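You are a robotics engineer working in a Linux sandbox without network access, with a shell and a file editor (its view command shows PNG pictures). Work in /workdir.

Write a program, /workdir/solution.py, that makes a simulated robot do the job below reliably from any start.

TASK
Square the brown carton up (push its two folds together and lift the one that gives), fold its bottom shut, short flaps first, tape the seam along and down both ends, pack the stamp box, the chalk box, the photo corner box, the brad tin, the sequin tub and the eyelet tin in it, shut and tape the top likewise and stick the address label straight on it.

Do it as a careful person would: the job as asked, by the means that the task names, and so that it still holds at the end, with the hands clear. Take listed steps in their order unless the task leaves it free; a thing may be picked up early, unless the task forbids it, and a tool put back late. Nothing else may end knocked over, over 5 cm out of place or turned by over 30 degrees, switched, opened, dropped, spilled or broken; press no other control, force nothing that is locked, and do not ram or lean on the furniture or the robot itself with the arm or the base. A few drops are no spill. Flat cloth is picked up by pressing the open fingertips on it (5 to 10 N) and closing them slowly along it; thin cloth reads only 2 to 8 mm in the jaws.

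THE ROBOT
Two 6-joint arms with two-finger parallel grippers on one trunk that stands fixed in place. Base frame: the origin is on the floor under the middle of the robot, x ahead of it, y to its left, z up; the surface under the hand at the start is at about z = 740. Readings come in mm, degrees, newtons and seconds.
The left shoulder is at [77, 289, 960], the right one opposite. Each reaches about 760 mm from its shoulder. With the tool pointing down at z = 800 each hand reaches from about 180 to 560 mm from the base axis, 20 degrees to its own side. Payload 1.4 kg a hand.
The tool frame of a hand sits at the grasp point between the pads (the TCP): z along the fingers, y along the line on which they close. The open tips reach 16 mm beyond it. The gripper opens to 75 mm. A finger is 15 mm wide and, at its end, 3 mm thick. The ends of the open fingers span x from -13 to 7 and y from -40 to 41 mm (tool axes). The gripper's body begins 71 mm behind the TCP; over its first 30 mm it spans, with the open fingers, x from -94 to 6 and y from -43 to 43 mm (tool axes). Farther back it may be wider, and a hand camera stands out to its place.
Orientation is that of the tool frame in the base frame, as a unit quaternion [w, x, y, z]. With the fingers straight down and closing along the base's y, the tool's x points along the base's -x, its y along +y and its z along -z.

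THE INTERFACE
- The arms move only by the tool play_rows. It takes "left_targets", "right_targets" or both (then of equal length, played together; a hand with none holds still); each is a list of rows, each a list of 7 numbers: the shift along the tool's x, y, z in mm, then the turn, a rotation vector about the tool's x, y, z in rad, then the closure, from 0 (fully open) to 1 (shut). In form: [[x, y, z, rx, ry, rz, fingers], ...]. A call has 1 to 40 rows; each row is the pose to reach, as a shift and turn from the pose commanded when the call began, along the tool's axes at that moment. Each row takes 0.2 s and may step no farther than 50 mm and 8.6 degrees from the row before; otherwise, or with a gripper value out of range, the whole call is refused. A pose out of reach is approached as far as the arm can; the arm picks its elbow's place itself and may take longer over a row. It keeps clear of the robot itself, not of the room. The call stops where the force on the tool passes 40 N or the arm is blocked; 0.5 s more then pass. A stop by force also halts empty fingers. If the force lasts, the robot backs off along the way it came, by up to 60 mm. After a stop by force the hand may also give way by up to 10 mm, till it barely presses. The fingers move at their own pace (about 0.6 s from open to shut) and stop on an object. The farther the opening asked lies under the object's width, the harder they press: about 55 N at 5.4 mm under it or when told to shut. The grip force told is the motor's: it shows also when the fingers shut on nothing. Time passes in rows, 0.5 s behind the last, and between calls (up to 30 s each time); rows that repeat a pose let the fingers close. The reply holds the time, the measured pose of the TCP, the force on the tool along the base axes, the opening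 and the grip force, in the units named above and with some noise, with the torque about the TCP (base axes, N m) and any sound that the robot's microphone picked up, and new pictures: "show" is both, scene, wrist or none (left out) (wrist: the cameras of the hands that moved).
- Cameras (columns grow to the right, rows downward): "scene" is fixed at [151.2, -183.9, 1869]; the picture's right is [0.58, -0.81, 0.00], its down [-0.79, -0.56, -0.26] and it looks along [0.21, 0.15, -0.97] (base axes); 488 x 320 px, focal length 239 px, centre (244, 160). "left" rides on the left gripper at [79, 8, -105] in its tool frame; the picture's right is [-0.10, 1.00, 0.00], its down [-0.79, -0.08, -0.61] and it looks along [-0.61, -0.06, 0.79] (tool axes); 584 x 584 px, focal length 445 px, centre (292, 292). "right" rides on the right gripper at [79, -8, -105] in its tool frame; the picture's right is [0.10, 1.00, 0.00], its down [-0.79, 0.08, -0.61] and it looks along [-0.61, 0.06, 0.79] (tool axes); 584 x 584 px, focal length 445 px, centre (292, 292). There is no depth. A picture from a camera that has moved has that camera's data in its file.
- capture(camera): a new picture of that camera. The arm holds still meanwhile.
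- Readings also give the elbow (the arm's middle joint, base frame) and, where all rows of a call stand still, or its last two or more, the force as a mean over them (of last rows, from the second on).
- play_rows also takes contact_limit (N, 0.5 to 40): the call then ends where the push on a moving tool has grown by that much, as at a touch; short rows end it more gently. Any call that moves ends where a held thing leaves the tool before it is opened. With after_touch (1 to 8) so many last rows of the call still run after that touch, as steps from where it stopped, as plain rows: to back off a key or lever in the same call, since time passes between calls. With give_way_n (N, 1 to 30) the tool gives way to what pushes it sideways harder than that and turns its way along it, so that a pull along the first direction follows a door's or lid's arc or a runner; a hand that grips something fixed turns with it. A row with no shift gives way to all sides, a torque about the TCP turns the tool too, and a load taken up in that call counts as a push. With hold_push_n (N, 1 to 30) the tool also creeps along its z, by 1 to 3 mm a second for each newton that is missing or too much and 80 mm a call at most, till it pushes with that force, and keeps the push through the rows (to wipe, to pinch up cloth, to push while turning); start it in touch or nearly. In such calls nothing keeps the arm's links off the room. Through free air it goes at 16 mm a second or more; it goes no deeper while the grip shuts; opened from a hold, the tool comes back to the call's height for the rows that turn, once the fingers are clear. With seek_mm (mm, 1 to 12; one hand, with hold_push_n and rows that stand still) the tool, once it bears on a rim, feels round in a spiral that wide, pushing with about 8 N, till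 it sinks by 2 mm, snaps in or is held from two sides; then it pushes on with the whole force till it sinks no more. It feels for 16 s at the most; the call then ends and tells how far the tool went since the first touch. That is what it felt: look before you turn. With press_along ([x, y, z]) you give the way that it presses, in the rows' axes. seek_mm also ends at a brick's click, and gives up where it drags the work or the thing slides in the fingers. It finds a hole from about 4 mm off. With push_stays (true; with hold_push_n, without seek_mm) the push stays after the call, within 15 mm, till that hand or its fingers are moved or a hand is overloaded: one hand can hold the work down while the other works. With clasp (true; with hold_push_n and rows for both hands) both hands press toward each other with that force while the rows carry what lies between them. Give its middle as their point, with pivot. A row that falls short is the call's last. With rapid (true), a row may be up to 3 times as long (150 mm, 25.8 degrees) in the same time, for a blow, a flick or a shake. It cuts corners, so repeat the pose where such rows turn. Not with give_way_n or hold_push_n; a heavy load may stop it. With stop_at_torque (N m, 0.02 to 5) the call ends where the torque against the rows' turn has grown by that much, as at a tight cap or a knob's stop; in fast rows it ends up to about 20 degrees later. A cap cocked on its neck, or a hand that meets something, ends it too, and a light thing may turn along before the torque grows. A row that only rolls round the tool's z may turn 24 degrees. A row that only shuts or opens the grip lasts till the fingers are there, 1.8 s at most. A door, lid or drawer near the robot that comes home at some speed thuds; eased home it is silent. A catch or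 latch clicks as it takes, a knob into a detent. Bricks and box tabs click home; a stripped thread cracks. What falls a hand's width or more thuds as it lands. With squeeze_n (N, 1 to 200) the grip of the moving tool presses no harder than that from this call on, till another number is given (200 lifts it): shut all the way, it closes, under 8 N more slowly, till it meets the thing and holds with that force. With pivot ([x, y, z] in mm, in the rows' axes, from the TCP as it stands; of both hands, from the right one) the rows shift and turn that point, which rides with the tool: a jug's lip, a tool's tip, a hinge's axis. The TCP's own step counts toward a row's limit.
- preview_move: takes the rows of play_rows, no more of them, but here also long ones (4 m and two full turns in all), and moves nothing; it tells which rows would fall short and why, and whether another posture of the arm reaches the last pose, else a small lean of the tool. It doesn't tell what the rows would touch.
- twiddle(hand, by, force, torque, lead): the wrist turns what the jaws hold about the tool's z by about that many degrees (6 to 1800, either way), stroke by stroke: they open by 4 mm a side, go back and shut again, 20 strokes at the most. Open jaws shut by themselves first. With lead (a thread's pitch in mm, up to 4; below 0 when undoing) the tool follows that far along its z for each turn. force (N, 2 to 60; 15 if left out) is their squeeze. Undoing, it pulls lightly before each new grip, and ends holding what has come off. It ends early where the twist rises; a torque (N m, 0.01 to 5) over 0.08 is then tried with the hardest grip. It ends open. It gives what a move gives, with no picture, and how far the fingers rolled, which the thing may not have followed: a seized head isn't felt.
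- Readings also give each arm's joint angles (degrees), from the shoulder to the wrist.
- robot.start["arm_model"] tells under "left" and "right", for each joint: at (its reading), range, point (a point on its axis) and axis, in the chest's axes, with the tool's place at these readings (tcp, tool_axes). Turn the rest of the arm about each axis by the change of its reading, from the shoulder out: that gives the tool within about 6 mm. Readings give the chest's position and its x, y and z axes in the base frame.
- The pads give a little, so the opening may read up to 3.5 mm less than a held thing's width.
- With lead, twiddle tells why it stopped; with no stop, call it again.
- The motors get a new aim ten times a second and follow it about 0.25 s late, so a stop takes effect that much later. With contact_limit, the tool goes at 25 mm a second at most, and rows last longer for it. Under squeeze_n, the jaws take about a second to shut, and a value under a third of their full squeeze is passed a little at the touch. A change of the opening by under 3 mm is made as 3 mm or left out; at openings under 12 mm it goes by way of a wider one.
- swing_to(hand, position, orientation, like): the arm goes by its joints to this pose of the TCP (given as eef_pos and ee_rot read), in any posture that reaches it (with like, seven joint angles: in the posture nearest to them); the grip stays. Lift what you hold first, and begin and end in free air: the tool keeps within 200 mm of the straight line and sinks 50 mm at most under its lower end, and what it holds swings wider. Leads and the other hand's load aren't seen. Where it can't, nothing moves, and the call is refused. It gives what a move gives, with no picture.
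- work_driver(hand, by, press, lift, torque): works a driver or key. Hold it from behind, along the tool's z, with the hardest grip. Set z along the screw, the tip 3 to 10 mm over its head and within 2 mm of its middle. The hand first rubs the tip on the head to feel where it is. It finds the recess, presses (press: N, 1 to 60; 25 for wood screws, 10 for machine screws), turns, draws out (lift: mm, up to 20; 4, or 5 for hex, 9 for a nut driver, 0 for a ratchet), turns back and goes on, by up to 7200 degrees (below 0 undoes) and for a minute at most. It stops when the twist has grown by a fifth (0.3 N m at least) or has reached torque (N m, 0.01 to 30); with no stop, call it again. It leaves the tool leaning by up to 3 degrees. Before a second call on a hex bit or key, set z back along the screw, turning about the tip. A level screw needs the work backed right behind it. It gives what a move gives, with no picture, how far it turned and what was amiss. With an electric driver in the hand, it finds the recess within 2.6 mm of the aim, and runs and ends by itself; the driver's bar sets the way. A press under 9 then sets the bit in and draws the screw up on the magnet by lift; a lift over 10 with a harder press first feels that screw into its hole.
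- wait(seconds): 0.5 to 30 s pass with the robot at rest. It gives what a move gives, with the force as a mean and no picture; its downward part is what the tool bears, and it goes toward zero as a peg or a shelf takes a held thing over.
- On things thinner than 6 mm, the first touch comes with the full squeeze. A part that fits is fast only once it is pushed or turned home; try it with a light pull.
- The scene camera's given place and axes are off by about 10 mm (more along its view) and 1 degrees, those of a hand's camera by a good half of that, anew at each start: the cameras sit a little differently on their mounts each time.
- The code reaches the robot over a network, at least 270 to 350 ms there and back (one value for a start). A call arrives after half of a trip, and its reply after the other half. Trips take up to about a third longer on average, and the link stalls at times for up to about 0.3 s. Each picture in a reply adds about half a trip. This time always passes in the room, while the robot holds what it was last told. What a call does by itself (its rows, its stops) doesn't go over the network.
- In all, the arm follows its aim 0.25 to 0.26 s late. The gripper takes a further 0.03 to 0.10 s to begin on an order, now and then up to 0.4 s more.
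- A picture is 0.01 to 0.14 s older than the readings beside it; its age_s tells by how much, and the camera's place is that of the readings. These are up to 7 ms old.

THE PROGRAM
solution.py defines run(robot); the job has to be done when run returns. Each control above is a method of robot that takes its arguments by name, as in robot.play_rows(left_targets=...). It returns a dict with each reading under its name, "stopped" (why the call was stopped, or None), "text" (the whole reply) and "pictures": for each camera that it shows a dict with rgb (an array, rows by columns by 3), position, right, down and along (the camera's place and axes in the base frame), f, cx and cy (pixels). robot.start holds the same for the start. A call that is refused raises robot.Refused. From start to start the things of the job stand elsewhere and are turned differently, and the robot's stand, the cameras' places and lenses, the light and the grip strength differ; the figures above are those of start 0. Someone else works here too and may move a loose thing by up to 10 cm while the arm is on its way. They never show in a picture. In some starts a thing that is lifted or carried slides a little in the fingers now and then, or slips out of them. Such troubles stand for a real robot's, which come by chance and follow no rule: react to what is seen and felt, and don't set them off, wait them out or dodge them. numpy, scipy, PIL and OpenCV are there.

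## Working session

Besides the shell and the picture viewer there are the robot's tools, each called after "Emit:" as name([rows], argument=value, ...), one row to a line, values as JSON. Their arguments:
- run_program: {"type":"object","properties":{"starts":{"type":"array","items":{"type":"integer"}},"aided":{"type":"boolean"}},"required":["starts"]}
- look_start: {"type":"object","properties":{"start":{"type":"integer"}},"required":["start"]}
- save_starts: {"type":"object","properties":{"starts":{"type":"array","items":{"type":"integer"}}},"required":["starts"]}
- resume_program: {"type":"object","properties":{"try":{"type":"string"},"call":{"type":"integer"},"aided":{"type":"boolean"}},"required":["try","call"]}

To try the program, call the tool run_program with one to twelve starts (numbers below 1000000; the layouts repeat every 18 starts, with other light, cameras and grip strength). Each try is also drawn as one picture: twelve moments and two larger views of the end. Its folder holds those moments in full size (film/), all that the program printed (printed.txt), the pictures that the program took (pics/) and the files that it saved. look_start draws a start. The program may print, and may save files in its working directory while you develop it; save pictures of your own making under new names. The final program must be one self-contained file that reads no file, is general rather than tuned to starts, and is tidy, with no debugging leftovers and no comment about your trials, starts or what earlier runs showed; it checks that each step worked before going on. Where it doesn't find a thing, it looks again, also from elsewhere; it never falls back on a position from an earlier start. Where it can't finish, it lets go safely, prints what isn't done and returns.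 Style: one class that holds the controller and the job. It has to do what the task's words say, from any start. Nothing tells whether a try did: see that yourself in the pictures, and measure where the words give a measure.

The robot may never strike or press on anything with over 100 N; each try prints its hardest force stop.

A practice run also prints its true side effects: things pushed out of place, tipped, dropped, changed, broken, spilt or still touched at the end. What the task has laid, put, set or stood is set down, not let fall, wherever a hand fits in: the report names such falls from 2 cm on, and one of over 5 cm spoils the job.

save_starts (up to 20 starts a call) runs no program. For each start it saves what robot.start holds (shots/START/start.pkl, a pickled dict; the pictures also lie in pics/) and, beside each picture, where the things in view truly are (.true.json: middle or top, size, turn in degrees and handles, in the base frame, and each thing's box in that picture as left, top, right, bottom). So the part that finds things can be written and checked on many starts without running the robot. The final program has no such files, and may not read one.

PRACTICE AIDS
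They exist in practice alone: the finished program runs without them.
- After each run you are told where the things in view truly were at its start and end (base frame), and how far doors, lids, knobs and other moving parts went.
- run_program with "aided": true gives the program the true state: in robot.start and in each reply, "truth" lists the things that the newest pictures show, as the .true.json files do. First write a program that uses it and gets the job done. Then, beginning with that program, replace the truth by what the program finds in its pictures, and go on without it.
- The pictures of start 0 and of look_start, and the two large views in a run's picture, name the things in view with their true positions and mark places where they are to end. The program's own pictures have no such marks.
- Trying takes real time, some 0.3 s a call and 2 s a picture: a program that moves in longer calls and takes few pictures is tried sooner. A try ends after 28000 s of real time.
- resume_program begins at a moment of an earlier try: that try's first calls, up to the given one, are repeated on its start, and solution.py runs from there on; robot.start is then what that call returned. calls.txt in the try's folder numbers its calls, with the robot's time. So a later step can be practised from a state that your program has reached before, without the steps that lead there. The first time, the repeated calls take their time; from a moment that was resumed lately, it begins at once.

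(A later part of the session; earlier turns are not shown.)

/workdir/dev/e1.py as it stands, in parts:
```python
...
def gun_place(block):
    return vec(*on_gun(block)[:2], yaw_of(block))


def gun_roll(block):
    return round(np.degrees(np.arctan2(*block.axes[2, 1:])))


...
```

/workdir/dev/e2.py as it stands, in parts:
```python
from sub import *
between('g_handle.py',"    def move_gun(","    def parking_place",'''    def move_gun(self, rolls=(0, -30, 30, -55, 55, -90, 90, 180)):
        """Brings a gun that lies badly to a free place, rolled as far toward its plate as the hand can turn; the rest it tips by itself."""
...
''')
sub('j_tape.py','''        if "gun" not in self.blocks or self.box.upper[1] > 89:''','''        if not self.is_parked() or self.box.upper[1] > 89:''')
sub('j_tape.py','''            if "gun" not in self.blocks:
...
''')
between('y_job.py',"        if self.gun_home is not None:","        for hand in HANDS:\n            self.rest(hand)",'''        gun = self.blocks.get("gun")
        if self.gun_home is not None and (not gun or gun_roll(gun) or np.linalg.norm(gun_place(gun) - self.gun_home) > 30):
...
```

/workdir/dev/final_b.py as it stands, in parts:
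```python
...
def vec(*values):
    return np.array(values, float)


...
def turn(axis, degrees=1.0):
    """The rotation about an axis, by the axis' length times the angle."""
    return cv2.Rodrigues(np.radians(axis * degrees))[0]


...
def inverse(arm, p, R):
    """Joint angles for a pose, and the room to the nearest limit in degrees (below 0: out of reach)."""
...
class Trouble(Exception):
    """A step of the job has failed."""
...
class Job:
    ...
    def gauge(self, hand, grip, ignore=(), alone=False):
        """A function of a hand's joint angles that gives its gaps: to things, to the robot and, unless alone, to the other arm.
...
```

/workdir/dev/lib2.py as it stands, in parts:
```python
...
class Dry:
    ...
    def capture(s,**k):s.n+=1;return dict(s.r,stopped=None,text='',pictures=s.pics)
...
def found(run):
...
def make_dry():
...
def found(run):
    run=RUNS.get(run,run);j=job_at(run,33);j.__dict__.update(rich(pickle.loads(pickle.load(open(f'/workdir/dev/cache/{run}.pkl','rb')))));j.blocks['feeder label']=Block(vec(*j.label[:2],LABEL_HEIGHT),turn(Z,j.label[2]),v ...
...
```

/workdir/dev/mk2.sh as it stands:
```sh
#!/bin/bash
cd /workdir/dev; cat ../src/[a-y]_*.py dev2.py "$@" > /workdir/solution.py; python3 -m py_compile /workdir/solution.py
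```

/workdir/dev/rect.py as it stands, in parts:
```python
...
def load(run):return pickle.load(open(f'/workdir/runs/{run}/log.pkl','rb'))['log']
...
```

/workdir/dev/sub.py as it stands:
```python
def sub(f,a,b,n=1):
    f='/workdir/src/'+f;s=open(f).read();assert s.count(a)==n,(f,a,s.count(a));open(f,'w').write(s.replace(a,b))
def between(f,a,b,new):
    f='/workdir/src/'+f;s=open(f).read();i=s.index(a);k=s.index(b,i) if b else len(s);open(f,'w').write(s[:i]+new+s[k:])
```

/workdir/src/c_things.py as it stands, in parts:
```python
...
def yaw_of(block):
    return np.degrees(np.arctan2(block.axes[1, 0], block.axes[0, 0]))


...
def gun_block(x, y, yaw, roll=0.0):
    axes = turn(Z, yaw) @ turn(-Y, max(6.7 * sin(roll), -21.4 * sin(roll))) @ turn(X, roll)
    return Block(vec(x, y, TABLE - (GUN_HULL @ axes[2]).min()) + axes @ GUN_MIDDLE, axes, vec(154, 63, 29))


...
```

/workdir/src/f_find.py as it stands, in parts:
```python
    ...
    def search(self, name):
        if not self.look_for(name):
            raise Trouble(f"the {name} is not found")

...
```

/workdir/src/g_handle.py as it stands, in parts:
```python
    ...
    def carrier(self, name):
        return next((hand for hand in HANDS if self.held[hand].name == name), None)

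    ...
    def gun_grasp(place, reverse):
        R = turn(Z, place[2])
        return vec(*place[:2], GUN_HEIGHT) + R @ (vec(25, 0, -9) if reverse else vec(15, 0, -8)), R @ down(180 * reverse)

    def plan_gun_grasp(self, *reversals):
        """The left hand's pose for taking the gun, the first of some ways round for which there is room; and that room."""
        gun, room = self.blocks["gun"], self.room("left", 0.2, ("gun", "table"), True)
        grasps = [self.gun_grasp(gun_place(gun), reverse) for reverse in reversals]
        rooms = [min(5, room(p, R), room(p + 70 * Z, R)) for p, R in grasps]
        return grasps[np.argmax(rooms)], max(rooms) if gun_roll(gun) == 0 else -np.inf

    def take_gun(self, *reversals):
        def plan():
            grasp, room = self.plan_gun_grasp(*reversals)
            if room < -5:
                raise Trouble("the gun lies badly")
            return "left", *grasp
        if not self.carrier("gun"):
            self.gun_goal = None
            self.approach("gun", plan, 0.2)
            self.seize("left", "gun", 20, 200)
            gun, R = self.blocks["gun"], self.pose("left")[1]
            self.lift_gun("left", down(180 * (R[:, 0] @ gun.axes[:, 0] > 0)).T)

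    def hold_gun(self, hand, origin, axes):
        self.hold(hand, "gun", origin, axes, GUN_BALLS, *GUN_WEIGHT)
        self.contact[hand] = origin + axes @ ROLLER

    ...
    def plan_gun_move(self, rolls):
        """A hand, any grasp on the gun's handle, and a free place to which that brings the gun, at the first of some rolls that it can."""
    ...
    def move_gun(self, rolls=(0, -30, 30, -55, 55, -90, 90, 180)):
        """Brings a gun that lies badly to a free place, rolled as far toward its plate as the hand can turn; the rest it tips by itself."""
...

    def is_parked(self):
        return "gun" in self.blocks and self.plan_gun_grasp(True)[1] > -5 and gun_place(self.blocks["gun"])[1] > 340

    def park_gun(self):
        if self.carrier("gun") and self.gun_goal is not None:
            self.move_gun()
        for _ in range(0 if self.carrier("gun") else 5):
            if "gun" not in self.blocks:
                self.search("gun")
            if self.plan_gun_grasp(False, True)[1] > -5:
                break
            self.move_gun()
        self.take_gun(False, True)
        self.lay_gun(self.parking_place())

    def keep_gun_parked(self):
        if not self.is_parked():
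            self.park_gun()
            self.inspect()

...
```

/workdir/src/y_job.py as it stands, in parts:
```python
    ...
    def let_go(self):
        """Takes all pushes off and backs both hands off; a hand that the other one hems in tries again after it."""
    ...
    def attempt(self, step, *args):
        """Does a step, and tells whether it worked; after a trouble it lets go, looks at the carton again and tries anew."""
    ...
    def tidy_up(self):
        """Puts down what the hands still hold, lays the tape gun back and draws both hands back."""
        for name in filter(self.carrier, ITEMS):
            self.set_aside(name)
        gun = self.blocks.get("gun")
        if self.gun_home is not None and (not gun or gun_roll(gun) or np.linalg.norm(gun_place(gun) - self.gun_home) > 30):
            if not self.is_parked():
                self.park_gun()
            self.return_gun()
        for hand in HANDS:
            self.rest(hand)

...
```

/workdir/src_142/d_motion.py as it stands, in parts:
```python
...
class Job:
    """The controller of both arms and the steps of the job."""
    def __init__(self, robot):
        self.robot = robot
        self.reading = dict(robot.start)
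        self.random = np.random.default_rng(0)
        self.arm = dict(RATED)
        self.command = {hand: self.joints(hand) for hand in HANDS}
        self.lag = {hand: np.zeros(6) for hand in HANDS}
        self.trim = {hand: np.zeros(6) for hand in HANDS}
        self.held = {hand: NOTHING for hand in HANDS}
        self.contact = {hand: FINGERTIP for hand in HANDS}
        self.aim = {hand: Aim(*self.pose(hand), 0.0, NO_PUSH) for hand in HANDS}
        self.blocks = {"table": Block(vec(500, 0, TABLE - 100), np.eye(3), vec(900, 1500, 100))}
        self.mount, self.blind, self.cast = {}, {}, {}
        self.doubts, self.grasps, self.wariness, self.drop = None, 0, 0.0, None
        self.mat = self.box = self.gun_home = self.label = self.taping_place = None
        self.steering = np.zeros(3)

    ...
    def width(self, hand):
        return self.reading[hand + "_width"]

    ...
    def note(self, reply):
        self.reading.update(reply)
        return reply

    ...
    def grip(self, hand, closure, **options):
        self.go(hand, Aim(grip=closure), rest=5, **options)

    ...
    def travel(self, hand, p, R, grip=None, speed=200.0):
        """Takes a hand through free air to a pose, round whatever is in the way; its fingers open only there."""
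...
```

```bash
cd /workdir/dev; sed -i 's/self.mat = self.box = self.gun_home = self.label/self.mat = self.box = self.gun_home = self.gun_goal = self.label/' ../src/d_motion.py; cat > g10.py <<'E'
_fg=Job.fit_gun
def fg(j,V,roll,starts,*a):
    b,q=_fg(j,V,roll,starts,*a);t=j.robot.T.get('red tape gun')
    if len(starts)>1 or q<.75:
        print(f'   fit {j.robot.n} v{len(V)} roll{roll} q{q:.2f}',b.centre.round(),round(yaw_of(b)),'true',t and (t['centre'].round(),t['yaw'],t['tilt'])[0],t and t['yaw'],t and t['tilt'])
    return b,q
Job.fit_gun=fg
_pm=Job.plan_gun_move
def pm(j,rolls):
    t=time.process_time();r=_pm(j,rolls);R=j.blocks['gun'].axes@r[2];print('  move',gun_roll(j.blocks['gun']),r[0],r[1].round(),R[:,2].round(2),vec(*r[3]),'cpu',round(time.process_time()-t));return r
Job.plan_gun_move=pm
_lg=Job.lay_gun
def lg(j,p):
    h=j.carrier('gun');w=j.held[h].width,j.width(h);_lg(j,p);print('  laid',w)
Job.lay_gun=lg
def make(j,*rolls):
    for r in rolls:
        if 'gun' not in j.blocks:j.search('gun')
        j.move_gun(r)
def drop(j,pitch,at):
    j.take_gun(True)
    R=turn(Z,25)@turn(-Y,pitch)@turn(X,-90)@j.held['left'].axes.T
    j.travel('left',vec(*at)-R@j.contact['left'],R);j.grip('left',0.2);j.let_go()
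def experiment(j):
    j.attempt(j.find_things);j.attempt(j.park_gun);k=int(j.robot.start['left_eef_pos'][0]*10)
    jobs=[(make,(-90,)),(make,(90,)),(make,(-90,),(-155,-145,-135)),(drop,-80,(380,400,860)),(make,(90,),(155,145,135)),(drop,-130,(480,380,880))]
    for f,*a in (jobs[k%6:]+jobs)[:3]:
        print('==',f.__name__,a,j.robot.n)
        try:f(j,*a)
        except Trouble as e:print('  make failed',e);j.let_go()
        if not j.attempt(j.park_gun):break
        j.note(j.robot.capture(camera='scene'));t=j.robot.T.get('red tape gun');print('  parked',j.is_parked(),t['centre'].round(),t['yaw'],t['tilt'],j.blocks['gun'].centre.round())
E
cat > g10b.py <<'E'
import builtins
def print(*a,**k):
    with open('dev.txt','a') as f:f.write(' '.join(str(x) for x in a)+'\n')
_att=Job.attempt
def att(j,step,*a):
    n=[0]
    def limited(*a):
        n[0]+=1
        if n[0]>4:raise RuntimeError('gave up')
        step(*a)
    limited.__name__=step.__name__
    return _att(j,limited,*a)
Job.attempt=att
E
./mk2.sh g10.py g10b.py; cat > t4.py <<'E'
exec(open('lib2.py').read())
J=[(r,found(int(r))) for r in sys.argv[1:]];make_dry();Job.search=lambda j,n:None
for r,j in J:
    print(r,'home',j.plan_gun_grasp(False,True)[1],end=' ');j.park_gun();print('parked',j.is_parked(),j.plan_gun_grasp(True)[1],gun_place(j.blocks['gun']),flush=True)
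    if r==J[0][0]:
      for roll in (-90,90,180):
        for place in ((330,450,90),(450,380,0),(500,400,200)):
            j.blocks['gun']=gun_block(*place,roll);t=time.time()
            try:x=j.plan_gun_move((0,-30,30,-55,55,-90,90,180));print('  ',roll,place,x[0],x[1],(j.blocks['gun'].axes@x[2])[:,2].round(2),x[3],round(time.time()-t))
            except Trouble as e:print('  ',roll,place,e,round(time.time()-t))
E
OMP_NUM_THREADS=1 timeout 500 python t4.py 0 1 2 3 4 5 6 7 8 9 10 11 12 13 14 15 16 17
```

```text
0 home 5 parked True 5 [360. 490. 100.]
   -90 (330, 450, 90) left [ 9.   2.1 -1.2] [ 0.5 -0.1 -0.9] (np.float64(340.0), np.float64(440.0), np.float64(330.0), 0) 1
   -90 (450, 380, 0) left [ 9.9  0.8 -0.4] [ 0.2 -0.5 -0.8] (np.float64(380.0), np.float64(440.0), np.float64(330.0), 0) 0
   -90 (500, 400, 200) left [30.3  4.6 -4.6] [ 0.1  0.7 -0.8] (np.float64(380.0), np.float64(520.0), np.float64(300.0), 0) 0
   90 (330, 450, 90) left [33.8  7.6  2. ] [-0.3  0.2 -0.9] (np.float64(340.0), np.float64(440.0), np.float64(60.0), 0) 1
   90 (450, 380, 0) left [33.8  7.6  2. ] [ 0.2  0.3 -0.9] (np.float64(380.0), np.float64(480.0), np.float64(60.0), 0) 0
   90 (500, 400, 200) left [35.8  6.5  1.7] [ 0.1 -0.2 -1. ] (np.float64(500.0), np.float64(360.0), np.float64(150.0), 0) 0
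   180 (330, 450, 90) left [39.  -4.9 -4.9] [ 0.6 -0.5 -0.6] (np.float64(340.0), np.float64(440.0), np.float64(330.0), -55) 1
   180 (450, 380, 0) left [35.   0.4  1.6] [ 0.  -0.3 -1. ] (np.float64(380.0), np.float64(440.0), np.float64(330.0), -90) 0
   180 (500, 400, 200) left [37.1 -5.5 -5.5] [ 0.   0.7 -0.7] (np.float64(420.0), np.float64(520.0), np.float64(240.0), -55) 0
1 home -13.835208368629424 Traceback (most recent call last):
  File "/workdir/dev/t4.py", line 4, in <module>
    print(r,'home',j.plan_gun_grasp(False,True)[1],end=' ');j.park_gun();print('parked',j.is_parked(),j.plan_gun_grasp(True)[1],gun_place(j.blocks['gun']),flush=True)
                                                            ~~~~~~~~~~^^
  File "ALL", line 1526, in park_gun
  File "ALL", line 1500, in move_gun
Trouble: the gun is not between the fingers
```

```bash
cd /workdir/dev; cat > t5.py <<'E'
exec(open('lib2.py').read())
J=[(r,found(int(r))) for r in sys.argv[1:]];make_dry();Job.search=lambda j,n:None
for r,j in J:
    g=j.gauge('left',0.2,('gun','table'),True);out=[]
    for rev in (False,True):
        p,R=j.gun_grasp(gun_place(j.blocks['gun']),rev)
        for up in (0,70):
            q,reach=inverse(j.arm['left'],p+up*Z,R);out.append(np.r_[g(q),reach].round())
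    print(r,*out)
E
OMP_NUM_THREADS=1 timeout 500 python t5.py 0 1 2 3 4 5 6 7 8 9 10 11 12 13 14 15 16 17
```

```text
0 [ 55. 259.  33.  51.] [ 90. 261.  52.  42.] [ 55. 181.  47. -62.] [ 88. 183.  47. -62.]
1 [ 39. 203. -14.  35.] [ 80. 204.  22.  41.] [ 39. 127.   2. -46.] [ 79. 128.   1. -46.]
2 [ 95. 259.  43.  50.] [119. 260.  60.  45.] [ 92. 183.  55. -50.] [120. 184.  55. -50.]
3 [ 51. 260.  40.  51.] [ 86. 261.  58.  43.] [ 50. 185.  42. -41.] [ 87. 185.  42. -41.]
4 [108. 328.  85.  54.] [130. 329.  93.  41.] [106. 250.  97. -60.] [131. 252. 104. -60.]
5 [ 39. 288.  61.  57.] [ 79. 289.  76.  43.] [ 39. 214.  75. -41.] [ 78. 215.  75. -41.]
6 [ 88. 275.  63.  54.] [133. 276.  78.  45.] [108. 207.  66. -29.] [128. 208.  66. -29.]
7 [106. 344.  83.  52.] [136. 345.  91.  39.] [112. 268.  95. -43.] [133. 269. 103. -43.]
8 [ 76. 360.  81.  50.] [104. 361.  89.  37.] [ 76. 285.  94. -47.] [105. 286. 102. -47.]
9 [ 47. 255.  38.  49.] [ 91. 257.  57.  45.] [ 51. 177.  50. -61.] [ 85. 179.  50. -61.]
10 [ 39. 301.  86.  56.] [ 80. 302.  99.  42.] [ 38. 223. 101. -61.] [ 78. 224. 101. -61.]
11 [ 65. 255.  35.  49.] [ 96. 256.  54.  46.] [ 65. 178.  50. -52.] [ 96. 179.  50. -52.]
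12 [113. 372.  77.  46.] [142. 373.  86.  34.] [116. 299.  91. -36.] [138. 300. 100. -36.]
13 [ 39. 302.  86.  57.] [ 80. 303.  98.  43.] [ 38. 225. 101. -52.] [ 78. 227. 101. -52.]
14 [ 42. 384.  72.  43.] [ 81. 386.  81.  31.] [ 42. 306.  89. -57.] [ 80. 308.  97. -57.]
15 [ 87. 444.  57.  19.] [124. 445.  64.  13.] [ 98. 366.  80. -63.] [121. 367.  88. -63.]
16 [ 36. 317.  87.  54.] [ 77. 318.  95.  40.] [ 35. 241.  98. -46.] [ 77. 242. 104. -46.]
17 [ 39. 204. -14.  36.] [ 80. 205.  22.  41.] [ 39. 128.   1. -47.] [ 78. 129.   1. -47.]
```

```bash
cd /workdir/dev; cat > e3.py <<'E'
from sub import *
between('g_handle.py',"    def plan_gun_grasp(","        if not self.carrier(\"gun\"):\n            self.gun_goal = None",'''    def plan_gun_grasp(self, *reversals):
        """The left hand's pose for taking the gun, the first of some ways round for which there is room; and that room."""
        room = self.room("left", 0.2, ("gun", "table"), True)
        grasps = [self.gun_grasp(gun_place(self.blocks["gun"]), reverse) for reverse in reversals]
        return max([((p, R), min(5, room(p, R), room(p + 70 * Z, R))) for p, R in grasps], key=lambda grasp: grasp[1])

    def gun_is_home(self):
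        gun = self.blocks.get("gun")
        return gun and gun_roll(gun) == 0 and np.linalg.norm(gun_place(gun) - self.gun_home) <= 30

    def gun_lies_well(self, *reversals):
        gun = self.blocks.get("gun")
        return gun and gun_roll(gun) == 0 and (self.gun_is_home() or self.plan_gun_grasp(*reversals)[1] > -5)

    def gun_is_parked(self):
        return self.gun_lies_well(True) and not self.gun_is_home() and self.blocks["gun"].centre[1] > 380

    def take_gun(self, *reversals):
        def plan():
            if not self.gun_lies_well(*reversals):
                raise Trouble("the gun lies badly")
            return "left", *self.plan_gun_grasp(*reversals)[0]
''')
between('g_handle.py',"    def is_parked(","    def park_gun","")
sub('g_handle.py',"if self.plan_gun_grasp(False, True)[1] > -5:","if self.gun_lies_well(False, True):")
sub('g_handle.py',"self.is_parked()","self.gun_is_parked()")
sub('j_tape.py',"self.is_parked()","self.gun_is_parked()")
between('y_job.py','        gun = self.blocks.get("gun")',"                self.park_gun()",'''        if self.gun_home is not None and not self.gun_is_home():
            if not self.gun_is_parked():
''')
E
python e3.py; sed -i 's/is_parked/gun_is_parked/' g10.py t4.py; sed -i 's/if r==J\[0\]\[0\]:/if 0:/' t4.py; ./mk2.sh g10.py g10b.py;  OMP_NUM_THREADS=1 timeout 500 python t4.py 0 1 2 3 4 5 6 7 8 9 10 11 12 13 14 15 16 17; python - <<'E'
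import pickle,glob
print([(f.split('/')[-2],int(pickle.load(open(f,'rb'))['left_eef_pos'][0]*10)%6) for f in sorted(glob.glob('/workdir/shots/*/start.pkl'))][:30])
E
```

```text
0 home 5 parked True 5 [360. 490. 100.]
1 home -13.835208368629424 parked True 5 [330. 475. 100.]
2 home 5 parked True 5 [330. 475. 100.]
3 home 5 parked True 5 [360. 490. 100.]
4 home 5 parked True 5 [430. 475.  90.]
5 home 5 parked True 5 [410. 490. 100.]
6 home 5 parked True 5 [410. 490. 100.]
7 home 5 parked True 5 [460. 490. 100.]
8 home 5 parked True 5 [460. 490. 100.]
9 home 5 parked True 5 [360. 490. 100.]
10 home 5 parked True 5 [410. 490. 100.]
11 home 5 parked True 5 [360. 475. 100.]
12 home 5 parked True 5 [460. 490. 100.]
13 home 5 parked True 5 [410. 520. 100.]
14 home 5 parked True 5 [490. 475.  90.]
15 home 5 parked True 5 [470. 475.  90.]
16 home 5 parked True 5 [410. 490. 100.]
17 home -14.220990770560803 parked True 5 [340. 475. 100.]
[('0', 3), ('1', 4), ('10', 5), ('11', 4), ('12', 2), ('13', 1), ('14', 1), ('15', 5), ('16', 3), ('17', 5), ('2', 1), ('3', 2), ('4', 3), ('5', 0), ('6', 5), ('7', 4), ('8', 4), ('9', 5)]
```

Emit:
run_program(starts=[5,12,4,7], aided=true)

```text
start 5: the program ran to its end; ended at 81 s after 35 calls; force stops 0; side effects: none; picture: runs/143_start5/film.png
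truly, at the start (base frame, mm): stamp box middle [375.0, -326.0, 755.0], turned 76.0 degrees; brown carton inside top [342.0, 30.0, 825.0], turned -101.0 degrees; chalk box middle [336.0, -433.0, 751.0], turned -77.0 degrees; photo corner box middle [589.0, 1.0, 758.0], turned -76.0 degrees; brad tin middle [458.0, -380.0, 752.0], turned -150.0 degrees; sequin tub middle [598.0, -255.0, 760.0], turned 132.0 degrees; eyelet tin middle [671.0, 257.0, 755.0], turned 134.0 degrees; address label middle [618.0, -450.0, 815.0], turned -94.0 degrees; red tape gun middle [421.0, 232.0, 769.0], turned 1.0 degrees; brown carton left bottom flap middle [306.0, 68.0, 750.0], turned to 0.0 degrees (shut 90.0, open 0.0); brown carton right wall middle [349.0, -165.0, 746.0], turned to 2.0 degrees (shut 90.0, open 0.0); brown carton left wall middle [391.0, 51.0, 750.0], turned to 2.0 degrees (shut 90.0, open 0.0); brown carton front bottom flap middle [296.0, 39.0, 743.0], turned to 0.0 degrees (shut 90.0, open 0.0); brown carton back bottom flap middle [265.0, -118.0, 753.0], turned to 0.0 degrees (shut 90.0, open 0.0); brown carton right top flap middle [435.0, -182.0, 746.0], turned to -0.0 degrees (shut 90.0, open 0.0); brown carton back wall middle [355.0, -135.0, 753.0], turned to 178.0 degrees (shut 90.0, open 0.0)
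truly, at the end (base frame, mm): brown carton middle [386.0, 22.0, 743.0], turned -101.0 degrees; stamp box middle [375.0, -326.0, 755.0], turned 76.0 degrees; brown carton inside top [342.0, 30.0, 825.0], turned -101.0 degrees; chalk box middle [336.0, -433.0, 751.0], turned -77.0 degrees; photo corner box middle [589.0, 1.0, 758.0], turned -76.0 degrees; brad tin middle [458.0, -380.0, 752.0], turned -150.0 degrees; sequin tub middle [598.0, -255.0, 760.0], turned 132.0 degrees; eyelet tin middle [671.0, 257.0, 755.0], turned 134.0 degrees; address label middle [618.0, -450.0, 815.0], turned -94.0 degrees; brown carton right bottom flap middle [263.0, -148.0, 746.0], turned to -0.0 degrees (shut 90.0, open 0.0); red tape gun middle [421.0, 232.0, 769.0], turned 1.0 degrees; brown carton right wall middle [349.0, -165.0, 746.0], turned to 2.0 degrees (shut 90.0, open 0.0); brown carton back bottom flap middle [265.0, -118.0, 753.0], turned to 0.0 degrees (shut 90.0, open 0.0); brown carton back wall middle [355.0, -135.0, 753.0], turned to 178.0 degrees (shut 90.0, open 0.0); brown carton right top flap middle [435.0, -182.0, 746.0], turned to -0.0 degrees (shut 90.0, open 0.0); brown carton back top flap middle [444.0, -153.0, 753.0], turned to 0.0 degrees (shut 90.0, open 0.0)
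truly, parts that move: brown carton left bottom flap turns from 90 (shut) to 0 (open) degrees: 0 at the start, 0 to 0 on the way, 0 at the end; brown carton right wall turns from 90 (shut) to 0 (open) degrees: 2 at the start, 2 to 2 on the way, 2 at the end; brown carton left wall turns from 90 (shut) to 0 (open) degrees: 2 at the start, 2 to 2 on the way, 2 at the end; brown carton front bottom flap turns from 90 (shut) to 0 (open) degrees: 0 at the start, 0 to 0 on the way, 0 at the end; brown carton back bottom flap turns from 90 (shut) to 0 (open) degrees: 0 at the start, 0 to 0 on the way, 0 at the end; brown carton right top flap turns from 90 (shut) to 0 (open) degrees: -0 at the start, -0 to -0 on the way, -0 at the end; brown carton back wall turns from 90 (shut) to 0 (open) degrees: 178 at the start, 178 to 178 on the way, 178 at the end; brown carton back top flap turns from 90 (shut) to 0 (open) degrees: 0 at the start, 0 to 0 on the way, 0 at the end

start 12: the program ran to its end; ended at 82 s after 35 calls; force stops 0; side effects: none; picture: runs/143_start12/film.png
truly, at the start (base frame, mm): brown carton middle [531.0, 85.0, 743.0], turned -117.0 degrees; stamp box middle [353.0, -275.0, 755.0], turned 127.0 degrees; brown carton inside top [491.0, 105.0, 825.0], turned -117.0 degrees; chalk box middle [351.0, -366.0, 751.0], turned -7.0 degrees; photo corner box middle [447.0, -244.0, 757.0], turned -142.0 degrees; brad tin middle [480.0, -356.0, 752.0], turned -13.0 degrees; sequin tub middle [553.0, -240.0, 759.0], turned 161.0 degrees; eyelet tin middle [670.0, 567.0, 755.0], turned 40.0 degrees; address label middle [653.0, -304.0, 815.0], turned -78.0 degrees; brown carton back bottom flap middle [378.0, -17.0, 753.0],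 turned to 0.0 degrees (shut 90.0, open 0.0); brown carton right bottom flap middle [368.0, -46.0, 746.0], turned to -0.0 degrees (shut 90.0, open 0.0); brown carton front bottom flap middle [450.0, 126.0, 743.0], turned to 0.0 degrees (shut 90.0, open 0.0); brown carton left bottom flap middle [467.0, 151.0, 750.0], turned to 0.0 degrees (shut 90.0, open 0.0); brown carton right wall middle [446.0, -85.0, 746.0], turned to 2.0 degrees (shut 90.0, open 0.0); brown carton back wall middle [460.0, -58.0, 753.0], turned to 178.0 degrees (shut 90.0, open 0.0); brown carton left wall middle [545.0, 112.0, 750.0], turned to 2.0 degrees (shut 90.0, open 0.0)
truly, at the end (base frame, mm): brown carton middle [531.0, 85.0, 743.0], turned -117.0 degrees; stamp box middle [353.0, -275.0, 755.0], turned 127.0 degrees; brown carton inside top [491.0, 105.0, 825.0], turned -117.0 degrees; chalk box middle [351.0, -366.0, 751.0], turned -7.0 degrees; photo corner box middle [447.0, -244.0, 757.0], turned -142.0 degrees; brad tin middle [480.0, -356.0, 752.0], turned -13.0 degrees; sequin tub middle [553.0, -240.0, 759.0], turned 161.0 degrees; eyelet tin middle [670.0, 567.0, 755.0], turned 40.0 degrees; address label middle [653.0, -304.0, 815.0], turned -78.0 degrees; red tape gun middle [513.0, 397.0, 769.0], turned -7.0 degrees; brown carton left bottom flap middle [467.0, 151.0, 750.0], turned to 0.0 degrees (shut 90.0, open 0.0); brown carton front bottom flap middle [450.0, 126.0, 743.0], turned to 0.0 degrees (shut 90.0, open 0.0); brown carton right bottom flap middle [368.0, -46.0, 746.0], turned to -0.0 degrees (shut 90.0, open 0.0); brown carton back bottom flap middle [378.0, -17.0, 753.0], turned to 0.0 degrees (shut 90.0, open 0.0); brown carton right top flap middle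 [525.0, -124.0, 746.0], turned to -0.0 degrees (shut 90.0, open 0.0); brown carton back wall middle [460.0, -58.0, 753.0], turned to 178.0 degrees (shut 90.0, open 0.0)
truly, parts that move: brown carton back bottom flap turns from 90 (shut) to 0 (open) degrees: 0 at the start, 0 to 0 on the way, 0 at the end; brown carton right bottom flap turns from 90 (shut) to 0 (open) degrees: -0 at the start, -0 to -0 on the way, -0 at the end; brown carton front bottom flap turns from 90 (shut) to 0 (open) degrees: 0 at the start, 0 to 0 on the way, 0 at the end; brown carton left bottom flap turns from 90 (shut) to 0 (open) degrees: 0 at the start, 0 to 0 on the way, 0 at the end; brown carton right wall turns from 90 (shut) to 0 (open) degrees: 2 at the start, 2 to 2 on the way, 2 at the end; brown carton back wall turns from 90 (shut) to 0 (open) degrees: 178 at the start, 178 to 178 on the way, 178 at the end; brown carton left wall turns from 90 (shut) to 0 (open) degrees: 2 at the start, 2 to 2 on the way, 2 at the end; brown carton left top flap turns from 90 (shut) to 0 (open) degrees: 0 at the start, 0 to 0 on the way, 0 at the end

start 4: the program ran to its end; ended at 79 s after 35 calls; force stops 0; side effects: none; picture: runs/143_start4/film.png
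truly, at the start (base frame, mm): brown carton middle [431.0, 120.0, 743.0], turned -91.0 degrees; stamp box middle [368.0, -372.0, 755.0], turned -114.0 degrees; brown carton inside top [386.0, 121.0, 825.0], turned -91.0 degrees; chalk box middle [536.0, -197.0, 751.0], turned -91.0 degrees; photo corner box middle [649.0, 14.0, 758.0], turned -108.0 degrees; brad tin middle [497.0, -379.0, 752.0], turned -57.0 degrees; sequin tub middle [464.0, -174.0, 759.0], turned 63.0 degrees; eyelet tin middle [569.0, 547.0, 755.0], turned 162.0 degrees; address label middle [600.0, -330.0, 815.0], turned -92.0 degrees; brown carton back bottom flap middle [335.0, -37.0, 753.0], turned to 0.0 degrees (shut 90.0, open 0.0); brown carton back wall middle [427.0, -40.0, 753.0], turned to 178.0 degrees (shut 90.0, open 0.0); brown carton left bottom flap middle [344.0, 153.0, 750.0], turned to 0.0 degrees (shut 90.0, open 0.0); brown carton front bottom flap middle [339.0, 123.0, 743.0], turned to 0.0 degrees (shut 90.0, open 0.0); brown carton left wall middle [431.0, 150.0, 750.0], turned to 2.0 degrees (shut 90.0, open 0.0); brown carton back top flap middle [518.0, -42.0, 753.0], turned to 0.0 degrees (shut 90.0, open 0.0); brown carton left top flap middle [519.0, 148.0, 750.0], turned to 0.0 degrees (shut 90.0, open 0.0)
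truly, at the end (base frame, mm): brown carton middle [431.0, 120.0, 743.0], turned -91.0 degrees; stamp box middle [368.0, -372.0, 755.0], turned -114.0 degrees; brown carton inside top [386.0, 121.0, 825.0], turned -91.0 degrees; chalk box middle [536.0, -197.0, 751.0], turned -91.0 degrees; photo corner box middle [649.0, 14.0, 758.0], turned -108.0 degrees; brad tin middle [497.0, -379.0, 752.0], turned -57.0 degrees; sequin tub middle [464.0, -174.0, 759.0], turned 63.0 degrees; eyelet tin middle [569.0, 547.0, 755.0], turned 162.0 degrees; address label middle [600.0, -330.0, 815.0], turned -92.0 degrees; brown carton left bottom flap middle [344.0, 153.0, 750.0], turned to 0.0 degrees (shut 90.0, open 0.0); red tape gun middle [469.0, 403.0, 769.0], turned 8.0 degrees; brown carton front bottom flap middle [339.0, 123.0, 743.0], turned to 0.0 degrees (shut 90.0, open 0.0); brown carton left wall middle [431.0, 150.0, 750.0], turned to 2.0 degrees (shut 90.0, open 0.0); brown carton right bottom flap middle [339.0, -67.0, 746.0], turned to -0.0 degrees (shut 90.0, open 0.0); brown carton back bottom flap middle [335.0, -37.0, 753.0], turned to 0.0 degrees (shut 90.0, open 0.0); brown carton left top flap middle [519.0, 148.0, 750.0], turned to 0.0 degrees (shut 90.0, open 0.0)
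truly, parts that move: brown carton back bottom flap turns from 90 (shut) to 0 (open) degrees: 0 at the start, 0 to 0 on the way, 0 at the end; brown carton back wall turns from 90 (shut) to 0 (open) degrees: 178 at the start, 178 to 178 on the way, 178 at the end; brown carton left bottom flap turns from 90 (shut) to 0 (open) degrees: 0 at the start, 0 to 0 on the way, 0 at the end; brown carton front bottom flap turns from 90 (shut) to 0 (open) degrees: 0 at the start, 0 to 0 on the way, 0 at the end; brown carton left wall turns from 90 (shut) to 0 (open) degrees: 2 at the start, 2 to 2 on the way, 2 at the end; brown carton back top flap turns from 90 (shut) to 0 (open) degrees: 0 at the start, 0 to 0 on the way, 0 at the end; brown carton left top flap turns from 90 (shut) to 0 (open) degrees: 0 at the start, 0 to 0 on the way, 0 at the end; brown carton right wall turns from 90 (shut) to 0 (open) degrees: 2 at the start, 2 to 2 on the way, 2 at the end

start 7: the program ran to its end; ended at 81 s after 35 calls; force stops 0; side effects: none; picture: runs/143_start7/film.png
truly, at the start (base frame, mm): brown carton middle [467.0, 139.0, 743.0], turned -74.0 degrees; stamp box middle [370.0, -193.0, 755.0], turned -103.0 degrees; brown carton inside top [424.0, 126.0, 825.0], turned -74.0 degrees; chalk box middle [536.0, -210.0, 751.0], turned 43.0 degrees; photo corner box middle [683.0, -207.0, 757.0], turned 166.0 degrees; brad tin middle [350.0, -332.0, 752.0], turned -103.0 degrees; sequin tub middle [492.0, -299.0, 759.0], turned -82.0 degrees; eyelet tin middle [712.0, 353.0, 755.0], turned 77.0 degrees; address label middle [647.0, -326.0, 815.0], turned -109.0 degrees; brown carton back bottom flap middle [424.0, -40.0, 753.0], turned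 to 0.0 degrees (shut 90.0, open 0.0); brown carton right bottom flap middle [436.0, -68.0, 746.0], turned to -0.0 degrees (shut 90.0, open 0.0); brown carton left bottom flap middle [374.0, 143.0, 750.0], turned to 0.0 degrees (shut 90.0, open 0.0); brown carton front bottom flap middle [379.0, 113.0, 743.0], turned to 0.0 degrees (shut 90.0, open 0.0); brown carton left wall middle [458.0, 168.0, 750.0], turned to 2.0 degrees (shut 90.0, open 0.0); brown carton back wall middle [512.0, -15.0, 753.0], turned to 178.0 degrees (shut 90.0, open 0.0); brown carton left top flap middle [542.0, 192.0, 750.0], turned to 0.0 degrees (shut 90.0, open 0.0)
truly, at the end (base frame, mm): brown carton middle [467.0, 139.0, 743.0], turned -74.0 degrees; stamp box middle [370.0, -193.0, 755.0], turned -103.0 degrees; brown carton inside top [424.0, 126.0, 825.0], turned -74.0 degrees; chalk box middle [536.0, -210.0, 751.0], turned 43.0 degrees; photo corner box middle [683.0, -207.0, 757.0], turned 166.0 degrees; brad tin middle [350.0, -332.0, 752.0], turned -103.0 degrees; sequin tub middle [492.0, -299.0, 759.0], turned -82.0 degrees; eyelet tin middle [712.0, 353.0, 755.0], turned 77.0 degrees; address label middle [647.0, -326.0, 815.0], turned -109.0 degrees; brown carton left bottom flap middle [374.0, 143.0, 750.0], turned to 0.0 degrees (shut 90.0, open 0.0); red tape gun middle [486.0, 412.0, 769.0], turned 2.0 degrees; brown carton front bottom flap middle [379.0, 113.0, 743.0], turned to 0.0 degrees (shut 90.0, open 0.0); brown carton left wall middle [458.0, 168.0, 750.0], turned to 2.0 degrees (shut 90.0, open 0.0); brown carton left top flap middle [542.0, 192.0, 750.0], turned to 0.0 degrees (shut 90.0, open 0.0); brown carton right bottom flap middle [436.0, -68.0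, 746.0], turned to -0.0 degrees (shut 90.0, open 0.0); brown carton back bottom flap middle [424.0, -40.0, 753.0], turned to 0.0 degrees (shut 90.0, open 0.0)
truly, parts that move: brown carton back bottom flap turns from 90 (shut) to 0 (open) degrees: 0 at the start, 0 to 0 on the way, 0 at the end; brown carton right bottom flap turns from 90 (shut) to 0 (open) degrees: -0 at the start, -0 to -0 on the way, -0 at the end; brown carton left bottom flap turns from 90 (shut) to 0 (open) degrees: 0 at the start, 0 to 0 on the way, 0 at the end; brown carton front bottom flap turns from 90 (shut) to 0 (open) degrees: 0 at the start, 0 to 0 on the way, 0 at the end; brown carton left wall turns from 90 (shut) to 0 (open) degrees: 2 at the start, 2 to 2 on the way, 2 at the end; brown carton back wall turns from 90 (shut) to 0 (open) degrees: 178 at the start, 178 to 178 on the way, 178 at the end; brown carton left top flap turns from 90 (shut) to 0 (open) degrees: 0 at the start, 0 to 0 on the way, 0 at the end; brown carton right wall turns from 90 (shut) to 0 (open) degrees: 2 at the start, 2 to 2 on the way, 2 at the end
```

```bash
cd /workdir; for s in 5 12 4 7; do echo "#### $s"; cut -c1-170 runs/143_start$s/dev.txt | grep -v "^find_things\|^park_gun"; done
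```

```text
#### 5
Traceback (most recent call last):
  File "solution.py", line 2367, in run
  File "solution.py", line 2427, in experiment
  File "solution.py", line 2446, in att
  File "solution.py", line 2390, in attempt
  File "solution.py", line 2278, in attempt
  File "solution.py", line 2444, in limited
  File "solution.py", line 1176, in find_things
  File "solution.py", line 1151, in find
  File "solution.py", line 1112, in find_gun
  File "solution.py", line 2407, in fg
AttributeError: 'list' object has no attribute 'round'. Did you mean: 'count'?

#### 12
Traceback (most recent call last):
  File "solution.py", line 2367, in run
  File "solution.py", line 2427, in experiment
  File "solution.py", line 2446, in att
  File "solution.py", line 2390, in attempt
  File "solution.py", line 2278, in attempt
  File "solution.py", line 2444, in limited
  File "solution.py", line 1176, in find_things
  File "solution.py", line 1151, in find
  File "solution.py", line 1112, in find_gun
  File "solution.py", line 2407, in fg
AttributeError: 'list' object has no attribute 'round'. Did you mean: 'count'?

#### 4
Traceback (most recent call last):
  File "solution.py", line 2367, in run
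  File "solution.py", line 2427, in experiment
  File "solution.py", line 2446, in att
  File "solution.py", line 2390, in attempt
  File "solution.py", line 2278, in attempt
  File "solution.py", line 2444, in limited
  File "solution.py", line 1176, in find_things
  File "solution.py", line 1151, in find
  File "solution.py", line 1112, in find_gun
  File "solution.py", line 2407, in fg
AttributeError: 'list' object has no attribute 'round'. Did you mean: 'count'?

#### 7
Traceback (most recent call last):
  File "solution.py", line 2367, in run
  File "solution.py", line 2427, in experiment
  File "solution.py", line 2446, in att
  File "solution.py", line 2390, in attempt
  File "solution.py", line 2278, in attempt
  File "solution.py", line 2444, in limited
  File "solution.py", line 1176, in find_things
  File "solution.py", line 1151, in find
  File "solution.py", line 1112, in find_gun
  File "solution.py", line 2407, in fg
AttributeError: 'list' object has no attribute 'round'. Did you mean: 'count'?
```

```bash
cd /workdir/dev; sed -i "s/(t\['centre'\].round(),t\['yaw'\],t\['tilt'\])\[0\]/np.round(t['centre'])/; s/t\['centre'\].round()/np.round(t['centre'])/" g10.py; grep -n "centre" g10.py | cut -c1-220; ./mk2.sh g10.py g10b.py
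```

```text
5:        print(f'   fit {j.robot.n} v{len(V)} roll{roll} q{q:.2f}',b.centre.round(),round(yaw_of(b)),'true',t and np.round(t['centre']),t and t['yaw'],t and t['tilt'])
32:        j.note(j.robot.capture(camera='scene'));t=j.robot.T.get('red tape gun');print('  parked',j.gun_is_parked(),np.round(t['centre']),t['yaw'],t['tilt'],j.blocks['gun'].centre.round())
```

Emit:
run_program(starts=[5,12,7], aided=true)

```text
start 5: the program ran to its end; ended at 571 s after 250 calls; force stops 0; side effects: none; picture: runs/144_start5/film.png
truly, at the start (base frame, mm): stamp box middle [375.0, -326.0, 755.0], turned 76.0 degrees; brown carton inside top [342.0, 30.0, 825.0], turned -101.0 degrees; chalk box middle [336.0, -433.0, 751.0], turned -77.0 degrees; photo corner box middle [589.0, 1.0, 758.0], turned -76.0 degrees; brad tin middle [458.0, -380.0, 752.0], turned -150.0 degrees; sequin tub middle [598.0, -255.0, 760.0], turned 132.0 degrees; eyelet tin middle [671.0, 257.0, 755.0], turned 134.0 degrees; address label middle [618.0, -450.0, 815.0], turned -94.0 degrees; red tape gun middle [421.0, 232.0, 769.0], turned 1.0 degrees; brown carton left bottom flap middle [306.0, 68.0, 750.0], turned to 0.0 degrees (shut 90.0, open 0.0); brown carton right wall middle [349.0, -165.0, 746.0], turned to 2.0 degrees (shut 90.0, open 0.0); brown carton left wall middle [391.0, 51.0, 750.0], turned to 2.0 degrees (shut 90.0, open 0.0); brown carton front bottom flap middle [296.0, 39.0, 743.0], turned to 0.0 degrees (shut 90.0, open 0.0); brown carton back bottom flap middle [265.0, -118.0, 753.0], turned to 0.0 degrees (shut 90.0, open 0.0); brown carton right top flap middle [435.0, -182.0, 746.0], turned to -0.0 degrees (shut 90.0, open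 0.0); brown carton back wall middle [355.0, -135.0, 753.0], turned to 178.0 degrees (shut 90.0, open 0.0)
truly, at the end (base frame, mm): brown carton middle [386.0, 22.0, 743.0], turned -101.0 degrees; stamp box middle [375.0, -326.0, 755.0], turned 76.0 degrees; brown carton inside top [342.0, 30.0, 825.0], turned -101.0 degrees; chalk box middle [336.0, -433.0, 751.0], turned -77.0 degrees; photo corner box middle [589.0, 1.0, 758.0], turned -76.0 degrees; brad tin middle [458.0, -380.0, 752.0], turned -150.0 degrees; sequin tub middle [598.0, -255.0, 760.0], turned 132.0 degrees; eyelet tin middle [671.0, 257.0, 755.0], turned 134.0 degrees; address label middle [618.0, -450.0, 815.0], turned -94.0 degrees; red tape gun middle [376.0, 578.0, 769.0], turned 100.0 degrees; brown carton right bottom flap middle [263.0, -148.0, 746.0], turned to -0.0 degrees (shut 90.0, open 0.0); brown carton right wall middle [349.0, -165.0, 746.0], turned to 2.0 degrees (shut 90.0, open 0.0); brown carton back bottom flap middle [265.0, -118.0, 753.0], turned to 0.0 degrees (shut 90.0, open 0.0); brown carton back wall middle [355.0, -135.0, 753.0], turned to 178.0 degrees (shut 90.0, open 0.0); brown carton right top flap middle [435.0, -182.0, 746.0], turned to -0.0 degrees (shut 90.0, open 0.0); brown carton back top flap middle [444.0, -153.0, 753.0], turned to 0.0 degrees (shut 90.0, open 0.0)
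truly, parts that move: brown carton left bottom flap turns from 90 (shut) to 0 (open) degrees: 0 at the start, 0 to 0 on the way, 0 at the end; brown carton right wall turns from 90 (shut) to 0 (open) degrees: 2 at the start, 2 to 2 on the way, 2 at the end; brown carton left wall turns from 90 (shut) to 0 (open) degrees: 2 at the start, 2 to 2 on the way, 2 at the end; brown carton front bottom flap turns from 90 (shut) to 0 (open) degrees: 0 at the start, 0 to 0 on the way, 0 at the end; brown carton back bottom flap turns from 90 (shut) to 0 (open) degrees: 0 at the start, 0 to 0 on the way, 0 at the end; brown carton right top flap turns from 90 (shut) to 0 (open) degrees: -0 at the start, -0 to -0 on the way, -0 at the end; brown carton back wall turns from 90 (shut) to 0 (open) degrees: 178 at the start, 178 to 178 on the way, 178 at the end; brown carton back top flap turns from 90 (shut) to 0 (open) degrees: 0 at the start, 0 to 0 on the way, 0 at the end

start 12: the program ran to its end; ended at 280 s after 120 calls; force stops 0; side effects: none; picture: runs/144_start12/film.png
truly, at the start (base frame, mm): brown carton middle [531.0, 85.0, 743.0], turned -117.0 degrees; stamp box middle [353.0, -275.0, 755.0], turned 127.0 degrees; brown carton inside top [491.0, 105.0, 825.0], turned -117.0 degrees; chalk box middle [351.0, -366.0, 751.0], turned -7.0 degrees; photo corner box middle [447.0, -244.0, 757.0], turned -142.0 degrees; brad tin middle [480.0, -356.0, 752.0], turned -13.0 degrees; sequin tub middle [553.0, -240.0, 759.0], turned 161.0 degrees; eyelet tin middle [670.0, 567.0, 755.0], turned 40.0 degrees; address label middle [653.0, -304.0, 815.0], turned -78.0 degrees; brown carton back bottom flap middle [378.0, -17.0, 753.0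], turned to 0.0 degrees (shut 90.0, open 0.0); brown carton right bottom flap middle [368.0, -46.0, 746.0], turned to -0.0 degrees (shut 90.0, open 0.0); brown carton front bottom flap middle [450.0, 126.0, 743.0], turned to 0.0 degrees (shut 90.0, open 0.0); brown carton left bottom flap middle [467.0, 151.0, 750.0], turned to 0.0 degrees (shut 90.0, open 0.0); brown carton right wall middle [446.0, -85.0, 746.0], turned to 2.0 degrees (shut 90.0, open 0.0); brown carton back wall middle [460.0, -58.0, 753.0], turned to 178.0 degrees (shut 90.0, open 0.0); brown carton left wall middle [545.0, 112.0, 750.0], turned to 2.0 degrees (shut 90.0, open 0.0)
truly, at the end (base frame, mm): stamp box middle [353.0, -275.0, 755.0], turned 127.0 degrees; brown carton inside top [491.0, 105.0, 825.0], turned -117.0 degrees; chalk box middle [351.0, -366.0, 751.0], turned -7.0 degrees; photo corner box middle [447.0, -244.0, 757.0], turned -142.0 degrees; brad tin middle [480.0, -356.0, 752.0], turned -13.0 degrees; sequin tub middle [553.0, -240.0, 759.0], turned 161.0 degrees; eyelet tin middle [670.0, 567.0, 755.0], turned 40.0 degrees; address label middle [653.0, -304.0, 815.0], turned -78.0 degrees; red tape gun middle [424.0, 579.0, 769.0], turned 100.0 degrees; brown carton left bottom flap middle [467.0, 151.0, 750.0], turned to 0.0 degrees (shut 90.0, open 0.0); brown carton right bottom flap middle [368.0, -46.0, 746.0], turned to -0.0 degrees (shut 90.0, open 0.0); brown carton right wall middle [446.0, -85.0, 746.0], turned to 2.0 degrees (shut 90.0, open 0.0); brown carton front bottom flap middle [450.0, 126.0, 743.0], turned to 0.0 degrees (shut 90.0, open 0.0); brown carton back bottom flap middle [378.0, -17.0, 753.0], turned to 0.0 degrees (shut 90.0, open 0.0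); brown carton right top flap middle [525.0, -124.0, 746.0], turned to -0.0 degrees (shut 90.0, open 0.0); brown carton back wall middle [460.0, -58.0, 753.0], turned to 178.0 degrees (shut 90.0, open 0.0)
truly, parts that move: brown carton back bottom flap turns from 90 (shut) to 0 (open) degrees: 0 at the start, 0 to 0 on the way, 0 at the end; brown carton right bottom flap turns from 90 (shut) to 0 (open) degrees: -0 at the start, -0 to -0 on the way, -0 at the end; brown carton front bottom flap turns from 90 (shut) to 0 (open) degrees: 0 at the start, 0 to 0 on the way, 0 at the end; brown carton left bottom flap turns from 90 (shut) to 0 (open) degrees: 0 at the start, 0 to 0 on the way, 0 at the end; brown carton right wall turns from 90 (shut) to 0 (open) degrees: 2 at the start, 2 to 2 on the way, 2 at the end; brown carton back wall turns from 90 (shut) to 0 (open) degrees: 178 at the start, 178 to 178 on the way, 178 at the end; brown carton left wall turns from 90 (shut) to 0 (open) degrees: 2 at the start, 2 to 2 on the way, 2 at the end; brown carton left top flap turns from 90 (shut) to 0 (open) degrees: 0 at the start, 0 to 0 on the way, 0 at the end

start 7: the program ran to its end; ended at 262 s after 120 calls; force stops 0; side effects: none; picture: runs/144_start7/film.png
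truly, at the start (base frame, mm): brown carton middle [467.0, 139.0, 743.0], turned -74.0 degrees; stamp box middle [370.0, -193.0, 755.0], turned -103.0 degrees; brown carton inside top [424.0, 126.0, 825.0], turned -74.0 degrees; chalk box middle [536.0, -210.0, 751.0], turned 43.0 degrees; photo corner box middle [683.0, -207.0, 757.0], turned 166.0 degrees; brad tin middle [350.0, -332.0, 752.0], turned -103.0 degrees; sequin tub middle [492.0, -299.0, 759.0], turned -82.0 degrees; eyelet tin middle [712.0, 353.0, 755.0], turned 77.0 degrees; address label middle [647.0, -326.0, 815.0], turned -109.0 degrees; brown carton back bottom flap middle [424.0, -40.0, 753.0], turned to 0.0 degrees (shut 90.0, open 0.0); brown carton right bottom flap middle [436.0, -68.0, 746.0], turned to -0.0 degrees (shut 90.0, open 0.0); brown carton left bottom flap middle [374.0, 143.0, 750.0], turned to 0.0 degrees (shut 90.0, open 0.0); brown carton front bottom flap middle [379.0, 113.0, 743.0], turned to 0.0 degrees (shut 90.0, open 0.0); brown carton left wall middle [458.0, 168.0, 750.0], turned to 2.0 degrees (shut 90.0, open 0.0); brown carton back wall middle [512.0, -15.0, 753.0], turned to 178.0 degrees (shut 90.0, open 0.0); brown carton left top flap middle [542.0, 192.0, 750.0], turned to 0.0 degrees (shut 90.0, open 0.0)
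truly, at the end (base frame, mm): brown carton middle [467.0, 139.0, 743.0], turned -74.0 degrees; stamp box middle [370.0, -193.0, 755.0], turned -103.0 degrees; brown carton inside top [424.0, 126.0, 825.0], turned -74.0 degrees; chalk box middle [536.0, -210.0, 751.0], turned 43.0 degrees; photo corner box middle [683.0, -207.0, 757.0], turned 166.0 degrees; brad tin middle [350.0, -332.0, 752.0], turned -103.0 degrees; sequin tub middle [492.0, -299.0, 759.0], turned -82.0 degrees; eyelet tin middle [712.0, 353.0, 755.0], turned 77.0 degrees; address label middle [647.0, -326.0, 815.0], turned -109.0 degrees; red tape gun middle [431.0, 599.0, 769.0], turned 99.0 degrees; brown carton left wall middle [458.0, 168.0, 750.0], turned to 2.0 degrees (shut 90.0, open 0.0); brown carton right bottom flap middle [436.0, -68.0, 746.0], turned to -0.0 degrees (shut 90.0, open 0.0); brown carton left bottom flap middle [374.0, 143.0, 750.0], turned to 0.0 degrees (shut 90.0, open 0.0); brown carton back bottom flap middle [424.0, -40.0, 753.0], turned to 0.0 degrees (shut 90.0, open 0.0); brown carton front bottom flap middle [379.0, 113.0, 743.0], turned to 0.0 degrees (shut 90.0, open 0.0)
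truly, parts that move: brown carton back bottom flap turns from 90 (shut) to 0 (open) degrees: 0 at the start, 0 to 0 on the way, 0 at the end; brown carton right bottom flap turns from 90 (shut) to 0 (open) degrees: -0 at the start, -0 to -0 on the way, -0 at the end; brown carton left bottom flap turns from 90 (shut) to 0 (open) degrees: 0 at the start, 0 to 0 on the way, 0 at the end; brown carton front bottom flap turns from 90 (shut) to 0 (open) degrees: 0 at the start, 0 to 0 on the way, 0 at the end; brown carton left wall turns from 90 (shut) to 0 (open) degrees: 2 at the start, 2 to 2 on the way, 2 at the end; brown carton back wall turns from 90 (shut) to 0 (open) degrees: 178 at the start, 178 to 178 on the way, 178 at the end; brown carton left top flap turns from 90 (shut) to 0 (open) degrees: 0 at the start, 0 to 0 on the way, 0 at the end; brown carton right wall turns from 90 (shut) to 0 (open) degrees: 2 at the start, 2 to 2 on the way, 2 at the end
```

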